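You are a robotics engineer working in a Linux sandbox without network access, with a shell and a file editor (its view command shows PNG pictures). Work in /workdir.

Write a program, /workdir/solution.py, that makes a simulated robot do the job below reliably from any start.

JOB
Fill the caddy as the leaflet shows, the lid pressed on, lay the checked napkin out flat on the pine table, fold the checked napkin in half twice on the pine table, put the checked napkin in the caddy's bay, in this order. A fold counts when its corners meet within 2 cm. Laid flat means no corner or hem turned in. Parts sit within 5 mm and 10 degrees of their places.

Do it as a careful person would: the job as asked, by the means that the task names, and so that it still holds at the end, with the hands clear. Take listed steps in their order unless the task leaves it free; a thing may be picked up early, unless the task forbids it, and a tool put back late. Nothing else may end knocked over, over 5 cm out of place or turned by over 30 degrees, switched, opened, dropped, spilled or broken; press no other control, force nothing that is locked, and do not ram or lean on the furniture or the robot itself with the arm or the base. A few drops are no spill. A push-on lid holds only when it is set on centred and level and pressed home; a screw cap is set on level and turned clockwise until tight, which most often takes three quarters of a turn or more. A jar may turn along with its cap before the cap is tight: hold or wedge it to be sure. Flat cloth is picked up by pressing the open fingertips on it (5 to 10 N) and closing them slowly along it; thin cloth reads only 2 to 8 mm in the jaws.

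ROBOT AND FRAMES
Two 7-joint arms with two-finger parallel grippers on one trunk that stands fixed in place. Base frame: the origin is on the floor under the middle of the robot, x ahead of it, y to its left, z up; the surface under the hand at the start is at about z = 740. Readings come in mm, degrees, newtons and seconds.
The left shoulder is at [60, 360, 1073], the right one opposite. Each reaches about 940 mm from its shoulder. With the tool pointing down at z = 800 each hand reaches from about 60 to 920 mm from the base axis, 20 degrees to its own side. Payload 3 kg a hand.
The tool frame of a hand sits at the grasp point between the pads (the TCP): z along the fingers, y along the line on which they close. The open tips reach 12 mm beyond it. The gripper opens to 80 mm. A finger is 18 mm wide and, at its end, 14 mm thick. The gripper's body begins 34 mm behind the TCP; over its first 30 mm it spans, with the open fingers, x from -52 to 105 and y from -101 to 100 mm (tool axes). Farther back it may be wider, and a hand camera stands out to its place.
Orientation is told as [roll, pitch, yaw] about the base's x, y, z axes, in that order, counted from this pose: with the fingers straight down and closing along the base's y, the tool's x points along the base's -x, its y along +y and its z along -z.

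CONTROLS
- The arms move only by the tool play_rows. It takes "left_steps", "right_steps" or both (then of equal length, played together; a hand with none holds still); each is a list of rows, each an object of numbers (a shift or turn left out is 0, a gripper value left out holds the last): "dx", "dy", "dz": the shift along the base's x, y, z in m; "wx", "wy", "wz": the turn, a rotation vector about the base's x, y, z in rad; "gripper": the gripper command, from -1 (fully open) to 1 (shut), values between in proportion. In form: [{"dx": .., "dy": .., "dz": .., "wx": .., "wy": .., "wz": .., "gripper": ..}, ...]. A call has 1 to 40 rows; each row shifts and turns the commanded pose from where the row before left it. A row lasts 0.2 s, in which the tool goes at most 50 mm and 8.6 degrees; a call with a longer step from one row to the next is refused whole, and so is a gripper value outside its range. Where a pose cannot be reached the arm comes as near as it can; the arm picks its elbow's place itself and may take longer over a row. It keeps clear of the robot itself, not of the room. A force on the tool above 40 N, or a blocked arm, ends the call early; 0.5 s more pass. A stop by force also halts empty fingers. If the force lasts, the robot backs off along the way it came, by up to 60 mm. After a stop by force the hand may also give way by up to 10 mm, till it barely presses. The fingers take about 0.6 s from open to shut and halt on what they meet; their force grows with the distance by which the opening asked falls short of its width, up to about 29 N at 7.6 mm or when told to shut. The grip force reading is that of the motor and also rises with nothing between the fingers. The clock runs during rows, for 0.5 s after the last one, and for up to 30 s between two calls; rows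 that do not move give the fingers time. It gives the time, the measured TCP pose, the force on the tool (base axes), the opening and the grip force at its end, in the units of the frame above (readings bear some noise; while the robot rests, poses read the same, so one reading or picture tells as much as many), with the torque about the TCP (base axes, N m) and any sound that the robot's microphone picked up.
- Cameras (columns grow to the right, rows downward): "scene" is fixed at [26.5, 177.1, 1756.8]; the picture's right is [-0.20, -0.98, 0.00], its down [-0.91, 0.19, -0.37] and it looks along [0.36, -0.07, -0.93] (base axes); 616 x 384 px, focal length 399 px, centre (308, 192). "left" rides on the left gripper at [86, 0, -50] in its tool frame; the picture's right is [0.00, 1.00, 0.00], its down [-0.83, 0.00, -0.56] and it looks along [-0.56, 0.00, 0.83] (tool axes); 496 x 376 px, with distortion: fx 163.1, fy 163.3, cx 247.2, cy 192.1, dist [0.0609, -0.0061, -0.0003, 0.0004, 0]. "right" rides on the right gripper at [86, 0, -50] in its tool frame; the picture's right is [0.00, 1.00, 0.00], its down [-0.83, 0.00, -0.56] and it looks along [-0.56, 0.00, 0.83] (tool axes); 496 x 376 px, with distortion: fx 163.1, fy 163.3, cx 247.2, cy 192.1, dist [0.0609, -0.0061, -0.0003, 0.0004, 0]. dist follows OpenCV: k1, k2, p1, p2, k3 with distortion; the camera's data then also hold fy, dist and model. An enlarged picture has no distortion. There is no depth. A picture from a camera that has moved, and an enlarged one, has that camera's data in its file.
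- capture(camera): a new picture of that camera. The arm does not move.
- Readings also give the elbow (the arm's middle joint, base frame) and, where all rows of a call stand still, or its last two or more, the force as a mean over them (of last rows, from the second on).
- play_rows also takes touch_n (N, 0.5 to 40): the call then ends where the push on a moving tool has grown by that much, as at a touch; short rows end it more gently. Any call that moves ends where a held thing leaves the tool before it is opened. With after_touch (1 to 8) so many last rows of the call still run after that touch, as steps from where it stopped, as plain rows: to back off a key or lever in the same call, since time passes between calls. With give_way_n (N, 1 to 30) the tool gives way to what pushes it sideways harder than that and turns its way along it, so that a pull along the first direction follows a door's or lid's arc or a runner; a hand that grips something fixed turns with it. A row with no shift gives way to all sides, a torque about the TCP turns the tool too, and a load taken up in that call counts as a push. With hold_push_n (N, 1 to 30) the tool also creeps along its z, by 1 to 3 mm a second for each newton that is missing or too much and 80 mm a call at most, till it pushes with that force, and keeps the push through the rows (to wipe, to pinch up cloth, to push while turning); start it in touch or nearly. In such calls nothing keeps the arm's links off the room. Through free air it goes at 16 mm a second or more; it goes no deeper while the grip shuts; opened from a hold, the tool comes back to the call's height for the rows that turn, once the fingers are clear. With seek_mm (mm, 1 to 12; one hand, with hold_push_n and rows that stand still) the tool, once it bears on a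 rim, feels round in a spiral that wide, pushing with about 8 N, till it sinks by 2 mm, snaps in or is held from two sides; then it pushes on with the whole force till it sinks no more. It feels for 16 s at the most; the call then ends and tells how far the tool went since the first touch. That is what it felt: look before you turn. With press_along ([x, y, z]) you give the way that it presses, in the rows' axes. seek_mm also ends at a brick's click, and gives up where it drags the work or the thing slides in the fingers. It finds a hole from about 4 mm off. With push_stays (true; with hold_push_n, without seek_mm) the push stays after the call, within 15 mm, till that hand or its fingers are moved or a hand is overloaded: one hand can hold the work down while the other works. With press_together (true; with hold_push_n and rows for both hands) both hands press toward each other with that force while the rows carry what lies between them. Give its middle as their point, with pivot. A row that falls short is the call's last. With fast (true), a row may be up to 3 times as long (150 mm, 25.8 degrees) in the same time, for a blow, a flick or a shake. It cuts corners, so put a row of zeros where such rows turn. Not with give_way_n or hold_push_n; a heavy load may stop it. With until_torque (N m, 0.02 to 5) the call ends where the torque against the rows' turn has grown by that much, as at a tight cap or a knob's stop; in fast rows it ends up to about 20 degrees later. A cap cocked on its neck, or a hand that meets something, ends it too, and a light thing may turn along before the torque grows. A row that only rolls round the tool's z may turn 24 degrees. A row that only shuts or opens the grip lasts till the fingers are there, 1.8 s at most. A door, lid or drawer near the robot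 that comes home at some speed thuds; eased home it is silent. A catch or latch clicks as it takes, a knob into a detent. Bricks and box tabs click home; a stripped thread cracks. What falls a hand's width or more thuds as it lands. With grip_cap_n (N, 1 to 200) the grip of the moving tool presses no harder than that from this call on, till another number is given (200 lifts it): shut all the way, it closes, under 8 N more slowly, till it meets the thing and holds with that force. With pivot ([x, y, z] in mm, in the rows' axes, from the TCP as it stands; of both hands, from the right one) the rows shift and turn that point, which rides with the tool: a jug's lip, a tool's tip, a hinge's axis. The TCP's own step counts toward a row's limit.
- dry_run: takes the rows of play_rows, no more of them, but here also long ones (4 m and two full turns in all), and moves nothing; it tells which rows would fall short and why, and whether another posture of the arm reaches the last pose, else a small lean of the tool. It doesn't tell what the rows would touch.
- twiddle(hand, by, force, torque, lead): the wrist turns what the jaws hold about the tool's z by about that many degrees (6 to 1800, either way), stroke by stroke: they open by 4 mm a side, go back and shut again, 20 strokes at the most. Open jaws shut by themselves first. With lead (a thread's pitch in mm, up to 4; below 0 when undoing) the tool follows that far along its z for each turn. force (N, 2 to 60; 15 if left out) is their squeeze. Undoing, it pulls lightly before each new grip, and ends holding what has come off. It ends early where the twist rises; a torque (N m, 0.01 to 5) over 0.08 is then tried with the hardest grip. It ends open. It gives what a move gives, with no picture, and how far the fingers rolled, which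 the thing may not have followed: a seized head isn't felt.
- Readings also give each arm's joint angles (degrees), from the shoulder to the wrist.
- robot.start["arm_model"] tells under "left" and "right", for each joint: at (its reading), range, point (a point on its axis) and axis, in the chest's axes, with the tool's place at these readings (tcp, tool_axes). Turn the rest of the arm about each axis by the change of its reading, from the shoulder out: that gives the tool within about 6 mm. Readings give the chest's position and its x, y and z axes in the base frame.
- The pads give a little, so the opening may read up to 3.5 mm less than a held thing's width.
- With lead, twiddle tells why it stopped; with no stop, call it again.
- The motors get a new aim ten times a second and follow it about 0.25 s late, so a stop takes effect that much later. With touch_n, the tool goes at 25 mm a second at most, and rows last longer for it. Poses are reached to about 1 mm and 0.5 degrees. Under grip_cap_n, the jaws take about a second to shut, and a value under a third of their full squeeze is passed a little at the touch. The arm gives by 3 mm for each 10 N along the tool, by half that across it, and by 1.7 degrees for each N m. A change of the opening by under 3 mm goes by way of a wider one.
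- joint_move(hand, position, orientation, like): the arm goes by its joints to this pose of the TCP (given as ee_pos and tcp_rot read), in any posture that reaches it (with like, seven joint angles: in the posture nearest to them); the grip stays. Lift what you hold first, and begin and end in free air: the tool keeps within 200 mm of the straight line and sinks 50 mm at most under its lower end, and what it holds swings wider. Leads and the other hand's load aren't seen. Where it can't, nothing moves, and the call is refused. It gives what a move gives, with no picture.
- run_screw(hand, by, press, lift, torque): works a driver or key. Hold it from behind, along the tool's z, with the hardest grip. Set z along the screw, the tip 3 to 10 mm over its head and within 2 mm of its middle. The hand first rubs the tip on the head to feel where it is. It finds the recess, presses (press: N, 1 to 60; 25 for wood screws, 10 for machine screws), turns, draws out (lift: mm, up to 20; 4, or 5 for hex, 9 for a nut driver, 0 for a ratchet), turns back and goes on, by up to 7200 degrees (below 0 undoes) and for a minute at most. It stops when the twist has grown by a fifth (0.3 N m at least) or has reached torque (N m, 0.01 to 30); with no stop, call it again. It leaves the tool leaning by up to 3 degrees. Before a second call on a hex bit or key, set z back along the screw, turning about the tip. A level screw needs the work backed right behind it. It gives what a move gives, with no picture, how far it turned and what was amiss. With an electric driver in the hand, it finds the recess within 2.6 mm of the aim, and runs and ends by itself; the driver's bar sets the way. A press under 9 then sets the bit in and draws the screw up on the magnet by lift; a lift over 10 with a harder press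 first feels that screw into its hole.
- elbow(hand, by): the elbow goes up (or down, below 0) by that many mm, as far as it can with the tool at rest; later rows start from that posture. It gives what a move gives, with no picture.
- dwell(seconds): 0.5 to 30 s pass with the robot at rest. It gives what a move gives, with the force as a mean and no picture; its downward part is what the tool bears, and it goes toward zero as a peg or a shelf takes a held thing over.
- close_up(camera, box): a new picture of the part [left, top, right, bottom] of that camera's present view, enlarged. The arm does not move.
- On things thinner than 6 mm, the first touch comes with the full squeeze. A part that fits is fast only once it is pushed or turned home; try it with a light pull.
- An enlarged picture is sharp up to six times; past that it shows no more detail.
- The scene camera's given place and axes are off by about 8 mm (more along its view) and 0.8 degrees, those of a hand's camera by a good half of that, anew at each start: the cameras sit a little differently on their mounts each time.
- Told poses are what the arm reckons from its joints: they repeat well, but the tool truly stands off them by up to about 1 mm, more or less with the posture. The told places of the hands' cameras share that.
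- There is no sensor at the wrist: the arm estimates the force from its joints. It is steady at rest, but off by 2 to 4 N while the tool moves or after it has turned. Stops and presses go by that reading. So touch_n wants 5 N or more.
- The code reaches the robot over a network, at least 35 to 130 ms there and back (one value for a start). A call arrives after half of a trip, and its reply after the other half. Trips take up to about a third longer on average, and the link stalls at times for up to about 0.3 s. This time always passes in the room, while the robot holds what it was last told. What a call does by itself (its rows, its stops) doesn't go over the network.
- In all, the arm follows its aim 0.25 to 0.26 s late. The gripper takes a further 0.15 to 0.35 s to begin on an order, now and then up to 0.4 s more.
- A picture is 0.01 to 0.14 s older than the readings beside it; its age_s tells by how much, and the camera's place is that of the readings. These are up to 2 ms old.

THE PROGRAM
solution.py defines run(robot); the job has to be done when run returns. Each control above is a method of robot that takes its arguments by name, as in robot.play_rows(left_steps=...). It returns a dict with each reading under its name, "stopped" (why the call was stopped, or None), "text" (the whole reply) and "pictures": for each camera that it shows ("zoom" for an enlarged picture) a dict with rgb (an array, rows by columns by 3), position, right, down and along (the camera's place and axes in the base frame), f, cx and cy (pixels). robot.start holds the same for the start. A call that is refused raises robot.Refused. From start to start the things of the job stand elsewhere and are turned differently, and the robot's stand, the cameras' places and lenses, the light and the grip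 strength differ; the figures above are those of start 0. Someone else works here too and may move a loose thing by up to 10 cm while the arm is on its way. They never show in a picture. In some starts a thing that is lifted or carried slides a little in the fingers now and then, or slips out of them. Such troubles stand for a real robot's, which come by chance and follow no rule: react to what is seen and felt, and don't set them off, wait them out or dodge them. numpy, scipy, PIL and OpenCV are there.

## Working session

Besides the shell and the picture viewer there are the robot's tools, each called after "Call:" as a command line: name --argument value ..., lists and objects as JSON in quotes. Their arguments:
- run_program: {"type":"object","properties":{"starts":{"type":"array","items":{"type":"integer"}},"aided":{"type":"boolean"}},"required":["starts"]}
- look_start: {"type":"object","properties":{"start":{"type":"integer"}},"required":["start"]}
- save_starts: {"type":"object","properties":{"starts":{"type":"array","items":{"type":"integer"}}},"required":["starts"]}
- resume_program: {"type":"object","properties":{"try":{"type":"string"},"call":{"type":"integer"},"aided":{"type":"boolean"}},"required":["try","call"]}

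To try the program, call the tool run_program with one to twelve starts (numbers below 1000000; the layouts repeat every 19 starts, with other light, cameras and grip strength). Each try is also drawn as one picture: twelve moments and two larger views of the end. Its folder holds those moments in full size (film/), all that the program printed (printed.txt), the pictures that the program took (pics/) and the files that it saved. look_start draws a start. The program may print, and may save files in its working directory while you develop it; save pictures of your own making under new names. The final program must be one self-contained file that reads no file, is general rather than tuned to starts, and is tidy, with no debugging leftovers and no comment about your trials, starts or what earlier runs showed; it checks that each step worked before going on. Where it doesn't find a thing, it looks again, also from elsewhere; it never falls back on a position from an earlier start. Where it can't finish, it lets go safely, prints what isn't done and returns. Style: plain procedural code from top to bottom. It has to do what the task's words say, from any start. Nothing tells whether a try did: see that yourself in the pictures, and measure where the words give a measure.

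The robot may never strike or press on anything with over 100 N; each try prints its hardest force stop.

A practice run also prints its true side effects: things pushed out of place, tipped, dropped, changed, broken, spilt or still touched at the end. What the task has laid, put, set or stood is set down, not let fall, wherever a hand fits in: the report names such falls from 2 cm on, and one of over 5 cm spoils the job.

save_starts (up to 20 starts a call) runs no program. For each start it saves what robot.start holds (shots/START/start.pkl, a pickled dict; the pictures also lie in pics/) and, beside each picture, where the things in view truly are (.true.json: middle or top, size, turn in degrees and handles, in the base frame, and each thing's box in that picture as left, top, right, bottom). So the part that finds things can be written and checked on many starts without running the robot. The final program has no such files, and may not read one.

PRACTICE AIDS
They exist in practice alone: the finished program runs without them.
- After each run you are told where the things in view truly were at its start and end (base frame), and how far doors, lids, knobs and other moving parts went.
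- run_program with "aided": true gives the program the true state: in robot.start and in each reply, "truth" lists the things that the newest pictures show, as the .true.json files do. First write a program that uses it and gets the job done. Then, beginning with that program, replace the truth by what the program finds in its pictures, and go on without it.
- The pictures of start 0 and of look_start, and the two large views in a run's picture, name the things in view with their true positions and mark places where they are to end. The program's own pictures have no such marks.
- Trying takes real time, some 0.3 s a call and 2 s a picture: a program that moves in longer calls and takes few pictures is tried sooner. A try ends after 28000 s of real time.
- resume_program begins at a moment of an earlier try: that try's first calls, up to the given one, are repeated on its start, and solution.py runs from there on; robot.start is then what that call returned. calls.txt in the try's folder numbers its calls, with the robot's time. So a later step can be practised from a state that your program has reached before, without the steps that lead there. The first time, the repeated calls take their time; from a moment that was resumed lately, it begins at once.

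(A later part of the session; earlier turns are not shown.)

Call:
run_program --starts '[152,153,155,156,157,160,162,164,166,167,168,169]' --aided true

```text
start 152: the program ran to its end; ended at 978 s after 574 calls; force stops 4, the hardest at 40 N; side effects: none; picture: runs/066_start152/film.png
truly, at the start (base frame, mm): supper caddy middle [495.0, -41.0, 755.0], turned -90.0 degrees; chili shaker middle [261.0, 58.0, 772.0], turned -145.0 degrees; salt shaker middle [364.0, 163.0, 772.0], turned 178.0 degrees; pepper shaker middle [347.0, 3.0, 784.0], turned -169.0 degrees; butter pot middle [286.0, 191.0, 761.0], turned -9.0 degrees; butter pot lid middle [310.0, -243.0, 753.0], turned 76.0 degrees; checked napkin middle [447.0, 365.0, 754.0], its own corners [[478.0, 394.0, 741.0], [528.0, 325.0, 746.0], [481.0, 238.0, 741.0], [339.0, 461.0, 741.0]], 33% lying open; pine table top [645.0, 250.0, 740.0], turned 90.0 degrees; caddy's bay top [495.0, -5.0, 746.0], turned 90.0 degrees; caddy leaflet middle [846.0, 238.0, 873.0], turned -90.0 degrees; shaker board middle [320.0, -35.0, 746.0], turned -90.0 degrees
truly, at the end (base frame, mm): supper caddy middle [495.0, -41.0, 755.0], turned -90.0 degrees; chili shaker middle [473.0, -152.0, 778.0], turned -174.0 degrees; salt shaker middle [575.0, -153.0, 778.0], turned 138.0 degrees; pepper shaker middle [523.0, -152.0, 778.0], turned 161.0 degrees; butter pot middle [419.0, -152.0, 767.0], turned -29.0 degrees; butter pot lid middle [419.0, -152.0, 795.0], turned 77.0 degrees; checked napkin middle [585.0, 277.0, 744.0], its own corners [[627.0, 175.0, 753.0], [623.0, 180.0, 741.0], [617.0, 178.0, 744.0], [628.0, 193.0, 757.0]], 26% lying open; pine table top [645.0, 250.0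, 740.0], turned 90.0 degrees; caddy's bay top [495.0, -5.0, 746.0], turned 90.0 degrees
Not done: dev limit

start 153: the program ran to its end; ended at 407 s after 329 calls; force stops 0; side effects: caddy pot broken; picture: runs/066_start153/film.png
truly, at the start (base frame, mm): supper caddy middle [545.0, -141.0, 755.0], turned -90.0 degrees; chili shaker middle [321.0, 58.0, 772.0], turned 103.0 degrees; salt shaker middle [382.0, -105.0, 784.0], turned 91.0 degrees; pepper shaker middle [314.0, -112.0, 772.0], turned -141.0 degrees; butter pot middle [313.0, -287.0, 766.0], turned 72.0 degrees; butter pot lid middle [403.0, -339.0, 753.0], turned -16.0 degrees; checked napkin middle [534.0, 210.0, 755.0], its own corners [[571.0, 241.0, 741.0], [617.0, 161.0, 756.0], [542.0, 89.0, 741.0], [450.0, 322.0, 741.0]], 33% lying open; pine table top [695.0, 150.0, 740.0], turned 90.0 degrees; caddy's bay top [545.0, -105.0, 746.0], turned 90.0 degrees; shaker board middle [369.0, -111.0, 746.0], turned -92.0 degrees
truly, at the end (base frame, mm): supper caddy middle [545.0, -141.0, 755.0], turned -90.0 degrees; chili shaker middle [523.0, -252.0, 778.0], turned 53.0 degrees; salt shaker middle [623.0, -252.0, 778.0], turned 61.0 degrees; pepper shaker middle [574.0, -251.0, 778.0], turned -171.0 degrees; butter pot middle [-8391.0, 11712.0, -60006.0], turned 148.0 degrees; butter pot lid middle [402.0, -339.0, 753.0], turned -18.0 degrees; checked napkin middle [534.0, 210.0, 755.0], its own corners [[571.0, 241.0, 741.0], [617.0, 161.0, 756.0], [542.0, 89.0, 741.0], [450.0, 322.0, 741.0]], 33% lying open; pine table top [695.0, 150.0, 740.0], turned 90.0 degrees; caddy's bay top [545.0, -105.0, 746.0], turned 90.0 degrees
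Not done: the pot is not in its place in the caddy

start 155: the program ran to its end; ended at 630 s after 413 calls; force stops 2, the hardest at 40 N; side effects: none; picture: runs/066_start155/film.png
truly, at the start (base frame, mm): supper caddy middle [495.0, -141.0, 755.0], turned -90.0 degrees; chili shaker middle [322.0, 65.0, 772.0], turned -96.0 degrees; salt shaker middle [391.0, 62.0, 772.0], turned 69.0 degrees; pepper shaker middle [338.0, -220.0, 784.0], turned -128.0 degrees; butter pot middle [319.0, -25.0, 773.0], turned -136.0 degrees; butter pot lid middle [260.0, -232.0, 760.0], turned 118.0 degrees; checked napkin middle [430.0, 166.0, 754.0], its own corners [[460.0, 203.0, 741.0], [522.0, 127.0, 752.0], [435.0, 25.0, 743.0], [324.0, 224.0, 741.0]], 35% lying open; pine table top [645.0, 150.0, 740.0], turned 90.0 degrees; caddy's bay top [495.0, -105.0, 746.0], turned 90.0 degrees; shaker board middle [320.0, -144.0, 746.0], turned -94.0 degrees
truly, at the end (base frame, mm): supper caddy middle [495.0, -141.0, 755.0], turned -90.0 degrees; chili shaker middle [472.0, -252.0, 778.0], turned -146.0 degrees; salt shaker middle [574.0, -251.0, 778.0], turned 49.0 degrees; pepper shaker middle [523.0, -252.0, 778.0], turned -148.0 degrees; butter pot middle [421.0, -251.0, 767.0], turned -132.0 degrees; butter pot lid middle [421.0, -251.0, 795.0], turned -159.0 degrees; checked napkin middle [487.0, -99.0, 750.0], its own corners [[543.0, -9.0, 753.0], [541.0, -4.0, 757.0], [544.0, -12.0, 767.0], [548.0, -10.0, 754.0]], 25% lying open; pine table top [645.0, 150.0, 740.0], turned 90.0 degrees; caddy's bay top [495.0, -105.0, 746.0], turned 90.0 degrees

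start 156: the program ran to its end; ended at 774 s after 510 calls; force stops 2, the hardest at 40 N; side effects: none; picture: runs/066_start156/film.png
truly, at the start (base frame, mm): supper caddy middle [544.0, -106.0, 755.0], turned -87.0 degrees; chili shaker middle [367.0, 45.0, 784.0], turned -90.0 degrees; salt shaker middle [376.0, -69.0, 784.0], turned 171.0 degrees; pepper shaker middle [312.0, 57.0, 772.0], turned -54.0 degrees; butter pot middle [427.0, 111.0, 761.0], turned -26.0 degrees; butter pot lid middle [351.0, -190.0, 765.0], turned -166.0 degrees; checked napkin middle [549.0, 302.0, 755.0], its own corners [[588.0, 322.0, 741.0], [623.0, 239.0, 742.0], [554.0, 177.0, 742.0], [468.0, 419.0, 741.0]], 36% lying open; pine table top [695.0, 200.0, 740.0], turned 90.0 degrees; caddy's bay top [542.0, -70.0, 746.0], turned 93.0 degrees; shaker board middle [367.0, -87.0, 746.0], turned -90.0 degrees
truly, at the end (base frame, mm): supper caddy middle [544.0, -106.0, 755.0], turned -87.0 degrees; chili shaker middle [526.0, -218.0, 778.0], turned -120.0 degrees; salt shaker middle [628.0, -214.0, 778.0], turned -177.0 degrees; pepper shaker middle [576.0, -215.0, 778.0], turned -54.0 degrees; butter pot middle [474.0, -221.0, 767.0], turned -127.0 degrees; butter pot lid middle [474.0, -221.0, 795.0], turned -176.0 degrees; checked napkin middle [469.0, 402.0, 752.0], its own corners [[533.0, 238.0, 751.0], [534.0, 342.0, 752.0], [461.0, 452.0, 785.0], [540.0, 344.0, 759.0]], 25% lying open; pine table top [695.0, 200.0, 740.0], turned 90.0 degrees; caddy's bay top [542.0, -71.0, 746.0], turned 93.0 degrees
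Not done: dev limit

start 157: the program ran to its end; ended at 858 s after 536 calls; force stops 4, the hardest at 40 N; side effects: none; picture: runs/066_start157/film.png
truly, at the start (base frame, mm): supper caddy middle [586.0, -82.0, 755.0], turned -90.0 degrees; chili shaker middle [466.0, 111.0, 772.0], turned 49.0 degrees; salt shaker middle [445.0, -19.0, 784.0], turned -90.0 degrees; pepper shaker middle [363.0, -53.0, 772.0], turned 53.0 degrees; butter pot middle [364.0, -135.0, 767.0], turned -29.0 degrees; butter pot lid middle [466.0, -292.0, 753.0], turned -117.0 degrees; checked napkin middle [552.0, 244.0, 755.0], its own corners [[589.0, 281.0, 741.0], [639.0, 206.0, 747.0], [578.0, 123.0, 741.0], [431.0, 329.0, 744.0]], 37% lying open; pine table top [745.0, 200.0, 740.0], turned 90.0 degrees; caddy's bay top [586.0, -46.0, 746.0], turned 90.0 degrees; shaker board middle [420.0, -85.0, 746.0], turned -90.0 degrees
truly, at the end (base frame, mm): supper caddy middle [586.0, -82.0, 755.0], turned -90.0 degrees; chili shaker middle [562.0, -193.0, 778.0], turned 19.0 degrees; salt shaker middle [665.0, -194.0, 778.0], turned -110.0 degrees; pepper shaker middle [615.0, -194.0, 778.0], turned 23.0 degrees; butter pot middle [511.0, -193.0, 767.0], turned -17.0 degrees; butter pot lid middle [511.0, -193.0, 795.0], turned -107.0 degrees; checked napkin middle [551.0, 217.0, 744.0], its own corners [[519.0, 230.0, 752.0], [632.0, 142.0, 741.0], [633.0, 136.0, 751.0], [634.0, 142.0, 750.0]], 25% lying open; pine table top [745.0, 200.0, 740.0], turned 90.0 degrees; caddy's bay top [586.0, -46.0, 746.0], turned 90.0 degrees
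Not done: dev limit

start 160: the program ran to its end; ended at 912 s after 574 calls; force stops 2, the hardest at 40 N; side effects: none; picture: runs/066_start160/film.png
truly, at the start (base frame, mm): supper caddy middle [545.0, -91.0, 755.0], turned -90.0 degrees; chili shaker middle [323.0, 92.0, 772.0], turned 6.0 degrees; salt shaker middle [316.0, -39.0, 772.0], turned -146.0 degrees; pepper shaker middle [397.0, -79.0, 784.0], turned 127.0 degrees; butter pot middle [403.0, -287.0, 761.0], turned 41.0 degrees; butter pot lid middle [394.0, -216.0, 765.0], turned -94.0 degrees; checked napkin middle [556.0, 272.0, 756.0], its own corners [[591.0, 308.0, 741.0], [641.0, 222.0, 767.0], [581.0, 155.0, 741.0], [453.0, 373.0, 741.0]], 35% lying open; pine table top [695.0, 200.0, 740.0], turned 90.0 degrees; caddy's bay top [545.0, -55.0, 746.0], turned 90.0 degrees; shaker board middle [370.0, -85.0, 746.0], turned -90.0 degrees; caddy leaflet middle [904.0, 130.0, 873.0], turned -93.0 degrees
truly, at the end (base frame, mm): supper caddy middle [545.0, -91.0, 755.0], turned -90.0 degrees; chili shaker middle [522.0, -202.0, 778.0], turned -34.0 degrees; salt shaker middle [624.0, -201.0, 778.0], turned -126.0 degrees; pepper shaker middle [573.0, -201.0, 778.0], turned 107.0 degrees; butter pot middle [469.0, -201.0, 767.0], turned 41.0 degrees; butter pot lid middle [469.0, -201.0, 795.0], turned -94.0 degrees; checked napkin middle [544.0, 222.0, 744.0], its own corners [[620.0, 293.0, 758.0], [608.0, 280.0, 745.0], [625.0, 291.0, 746.0], [605.0, 298.0, 753.0]], 25% lying open; pine table top [695.0, 200.0, 740.0], turned 90.0 degrees; caddy's bay top [545.0, -55.0, 746.0], turned 90.0 degrees
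Not done: dev limit

start 162: the program ran to its end; ended at 785 s after 546 calls; force stops 5, the hardest at 41 N; side effects: none; picture: runs/066_start162/film.png
truly, at the start (base frame, mm): supper caddy middle [543.0, -201.0, 755.0], turned -88.0 degrees; chili shaker middle [422.0, 23.0, 772.0], turned -87.0 degrees; salt shaker middle [366.0, 25.0, 756.0], turned -178.0 degrees; pepper shaker middle [311.0, -310.0, 772.0], turned -152.0 degrees; butter pot middle [369.0, -399.0, 761.0], turned 124.0 degrees; butter pot lid middle [340.0, -207.0, 765.0], turned -13.0 degrees; checked napkin middle [534.0, 144.0, 756.0], its own corners [[560.0, 173.0, 740.0], [602.0, 145.0, 759.0], [515.0, 40.0, 741.0], [441.0, 237.0, 741.0]], 33% lying open; pine table top [695.0, 100.0, 740.0], turned 90.0 degrees; caddy's bay top [542.0, -165.0, 746.0], turned 92.0 degrees; caddy leaflet middle [866.0, 28.0, 873.0], turned -110.0 degrees; shaker board middle [370.0, -185.0, 746.0], turned -90.0 degrees
truly, at the end (base frame, mm): supper caddy middle [535.0, -198.0, 755.0], turned -86.0 degrees; chili shaker middle [519.0, -310.0, 778.0], turned -127.0 degrees; salt shaker middle [622.0, -303.0, 778.0], turned 157.0 degrees; pepper shaker middle [571.0, -307.0, 778.0], turned -142.0 degrees; butter pot middle [468.0, -313.0, 767.0], turned 84.0 degrees; butter pot lid middle [468.0, -313.0, 795.0], turned -33.0 degrees; checked napkin middle [483.0, 214.0, 744.0], its own corners [[415.0, 1.0, 745.0], [466.0, 240.0, 740.0], [467.0, 415.0, 741.0], [664.0, 173.0, 747.0]], 60% lying open; pine table top [695.0, 100.0, 740.0], turned 90.0 degrees; caddy's bay top [532.0, -162.0, 746.0], turned 94.0 degrees
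Not done: dev limit

start 164: the program ran to its end; ended at 505 s after 342 calls; force stops 1, the hardest at 44 N; side effects: none; picture: runs/066_start164/film.png
truly, at the start (base frame, mm): supper caddy middle [595.0, -41.0, 755.0], turned -89.0 degrees; chili shaker middle [451.0, 182.0, 772.0], turned 135.0 degrees; salt shaker middle [417.0, -239.0, 772.0], turned 16.0 degrees; pepper shaker middle [367.0, 113.0, 772.0], turned -115.0 degrees; butter pot middle [399.0, -27.0, 773.0], turned 13.0 degrees; butter pot lid middle [432.0, -105.0, 765.0], turned 83.0 degrees; checked napkin middle [608.0, 323.0, 755.0], its own corners [[644.0, 355.0, 741.0], [705.0, 296.0, 762.0], [588.0, 259.0, 741.0], [535.0, 434.0, 742.0]], 32% lying open; pine table top [745.0, 250.0, 740.0], turned 90.0 degrees; caddy's bay top [595.0, -5.0, 746.0], turned 91.0 degrees; shaker board middle [424.0, -21.0, 746.0], turned -89.0 degrees
truly, at the end (base frame, mm): supper caddy middle [595.0, -41.0, 755.0], turned -89.0 degrees; chili shaker middle [575.0, -153.0, 778.0], turned 105.0 degrees; salt shaker middle [676.0, -152.0, 778.0], turned 15.0 degrees; pepper shaker middle [626.0, -152.0, 778.0], turned -154.0 degrees; butter pot middle [523.0, -152.0, 767.0], turned 12.0 degrees; butter pot lid middle [523.0, -152.0, 795.0], turned 73.0 degrees; checked napkin middle [585.0, 0.0, 749.0], its own corners [[638.0, 92.0, 748.0], [642.0, 93.0, 747.0], [644.0, 84.0, 769.0], [627.0, 89.0, 750.0]], 26% lying open; pine table top [745.0, 250.0, 740.0], turned 90.0 degrees; caddy's bay top [595.0, -5.0, 746.0], turned 91.0 degrees

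start 166: the program ran to its end; ended at 770 s after 484 calls; force stops 4, the hardest at 40 N; side effects: none; picture: runs/066_start166/film.png
truly, at the start (base frame, mm): supper caddy middle [595.0, -92.0, 755.0], turned -92.0 degrees; chili shaker middle [389.0, -236.0, 784.0], turned 14.0 degrees; salt shaker middle [413.0, 112.0, 772.0], turned 170.0 degrees; pepper shaker middle [367.0, -296.0, 772.0], turned -76.0 degrees; butter pot middle [407.0, -152.0, 773.0], turned -170.0 degrees; butter pot lid middle [469.0, -301.0, 753.0], turned -154.0 degrees; checked napkin middle [542.0, 312.0, 759.0], its own corners [[576.0, 342.0, 741.0], [618.0, 285.0, 780.0], [543.0, 241.0, 741.0], [453.0, 407.0, 741.0]], 22% lying open; pine table top [745.0, 200.0, 740.0], turned 90.0 degrees; caddy's bay top [596.0, -56.0, 746.0], turned 88.0 degrees; shaker board middle [420.0, -85.0, 746.0], turned -90.0 degrees; caddy leaflet middle [954.0, 149.0, 873.0], turned -101.0 degrees
truly, at the end (base frame, mm): supper caddy middle [595.0, -92.0, 755.0], turned -92.0 degrees; chili shaker middle [567.0, -202.0, 778.0], turned 14.0 degrees; salt shaker middle [669.0, -206.0, 778.0], turned 130.0 degrees; pepper shaker middle [617.0, -205.0, 778.0], turned 14.0 degrees; butter pot middle [515.0, -200.0, 767.0], turned -149.0 degrees; butter pot lid middle [516.0, -200.0, 796.0], turned -144.0 degrees; checked napkin middle [543.0, 271.0, 742.0], its own corners [[711.0, 413.0, 751.0], [392.0, 437.0, 741.0], [375.0, 121.0, 746.0], [691.0, 95.0, 741.0]], 96% lying open; pine table top [745.0, 200.0, 740.0], turned 90.0 degrees; caddy's bay top [596.0, -56.0, 746.0], turned 88.0 degrees
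Not done: dev limit

start 167: the program ran to its end; ended at 801 s after 529 calls; force stops 2, the hardest at 40 N; side effects: none; picture: runs/066_start167/film.png
truly, at the start (base frame, mm): supper caddy middle [595.0, -71.0, 755.0], turned 178.0 degrees; chili shaker middle [335.0, -74.0, 784.0], turned 99.0 degrees; salt shaker middle [389.0, -326.0, 772.0], turned -140.0 degrees; pepper shaker middle [323.0, -349.0, 772.0], turned -43.0 degrees; butter pot middle [373.0, 68.0, 761.0], turned 71.0 degrees; butter pot lid middle [525.0, -266.0, 753.0], turned -44.0 degrees; checked napkin middle [488.0, 237.0, 755.0], its own corners [[529.0, 264.0, 741.0], [577.0, 213.0, 757.0], [498.0, 108.0, 741.0], [393.0, 334.0, 741.0]], 34% lying open; pine table top [695.0, 150.0, 740.0], turned 90.0 degrees; caddy's bay top [631.0, -72.0, 746.0], turned -2.0 degrees; shaker board middle [370.0, -135.0, 746.0], turned -90.0 degrees; caddy leaflet middle [910.0, 131.0, 873.0], turned -80.0 degrees
truly, at the end (base frame, mm): supper caddy middle [595.0, -71.0, 755.0], turned 178.0 degrees; chili shaker middle [484.0, -45.0, 778.0], turned 98.0 degrees; salt shaker middle [482.0, -147.0, 778.0], turned -121.0 degrees; pepper shaker middle [484.0, -97.0, 778.0], turned -23.0 degrees; butter pot lid middle [488.0, 10.0, 795.0], turned -63.0 degrees; checked napkin middle [505.0, 428.0, 750.0], its own corners [[552.0, 263.0, 741.0], [539.0, 479.0, 741.0], [414.0, 511.0, 741.0], [530.0, 267.0, 747.0]], 33% lying open; pine table top [695.0, 150.0, 740.0], turned 90.0 degrees; caddy's bay top [631.0, -72.0, 746.0], turned -2.0 degrees
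Not done: dev limit

start 168: the program ran to its end; ended at 533 s after 360 calls; force stops 6, the hardest at 43 N; side effects: none; picture: runs/066_start168/film.png
truly, at the start (base frame, mm): supper caddy middle [545.0, -191.0, 755.0], turned -90.0 degrees; chili shaker middle [306.0, -211.0, 772.0], turned 152.0 degrees; salt shaker middle [320.0, 28.0, 772.0], turned -42.0 degrees; pepper shaker middle [382.0, 26.0, 772.0], turned 122.0 degrees; butter pot middle [386.0, -259.0, 773.0], turned 13.0 degrees; butter pot lid middle [372.0, -355.0, 765.0], turned -41.0 degrees; checked napkin middle [554.0, 180.0, 757.0], its own corners [[591.0, 217.0, 741.0], [641.0, 147.0, 762.0], [576.0, 68.0, 741.0], [459.0, 285.0, 741.0]], 32% lying open; pine table top [695.0, 100.0, 740.0], turned 90.0 degrees; caddy's bay top [545.0, -155.0, 746.0], turned 90.0 degrees; caddy leaflet middle [897.0, 65.0, 873.0], turned -86.0 degrees; shaker board middle [362.0, -197.0, 746.0], turned -89.0 degrees
truly, at the end (base frame, mm): supper caddy middle [545.0, -191.0, 755.0], turned -90.0 degrees; chili shaker middle [523.0, -302.0, 778.0], turned 132.0 degrees; salt shaker middle [625.0, -302.0, 778.0], turned -83.0 degrees; pepper shaker middle [574.0, -303.0, 778.0], turned 82.0 degrees; butter pot middle [469.0, -302.0, 767.0], turned -58.0 degrees; butter pot lid middle [469.0, -302.0, 795.0], turned -31.0 degrees; checked napkin middle [535.0, -146.0, 749.0], its own corners [[591.0, -53.0, 749.0], [586.0, -50.0, 756.0], [588.0, -57.0, 763.0], [595.0, -55.0, 747.0]], 25% lying open; pine table top [695.0, 100.0, 740.0], turned 90.0 degrees; caddy's bay top [545.0, -155.0, 746.0], turned 90.0 degrees

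start 169: the program ran to its end; ended at 780 s after 453 calls; force stops 1, the hardest at 40 N; side effects: none; picture: runs/066_start169/film.png
truly, at the start (base frame, mm): supper caddy middle [546.0, -88.0, 755.0], turned -89.0 degrees; chili shaker middle [371.0, 103.0, 772.0], turned 151.0 degrees; salt shaker middle [351.0, 33.0, 784.0], turned 70.0 degrees; pepper shaker middle [321.0, -42.0, 784.0], turned -13.0 degrees; butter pot middle [348.0, -138.0, 773.0], turned 5.0 degrees; butter pot lid middle [324.0, -269.0, 760.0], turned -88.0 degrees; checked napkin middle [482.0, 320.0, 754.0], its own corners [[528.0, 349.0, 741.0], [576.0, 271.0, 743.0], [480.0, 173.0, 741.0], [365.0, 388.0, 741.0]], 38% lying open; pine table top [695.0, 200.0, 740.0], turned 90.0 degrees; caddy's bay top [545.0, -52.0, 746.0], turned 91.0 degrees; shaker board middle [354.0, -89.0, 746.0], turned -88.0 degrees
truly, at the end (base frame, mm): supper caddy middle [546.0, -88.0, 755.0], turned -89.0 degrees; chili shaker middle [525.0, -200.0, 778.0], turned 111.0 degrees; salt shaker middle [628.0, -197.0, 778.0], turned 40.0 degrees; pepper shaker middle [577.0, -198.0, 778.0], turned -43.0 degrees; butter pot middle [472.0, -202.0, 767.0], turned 16.0 degrees; butter pot lid middle [472.0, -202.0, 795.0], turned -69.0 degrees; checked napkin middle [535.0, 269.0, 741.0], its own corners [[668.0, 92.0, 749.0], [356.0, 131.0, 742.0], [392.0, 449.0, 744.0], [701.0, 398.0, 741.0]], 98% lying open; pine table top [695.0, 200.0, 740.0], turned 90.0 degrees; caddy's bay top [545.0, -52.0, 746.0], turned 91.0 degrees
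Not done: dev limit
```

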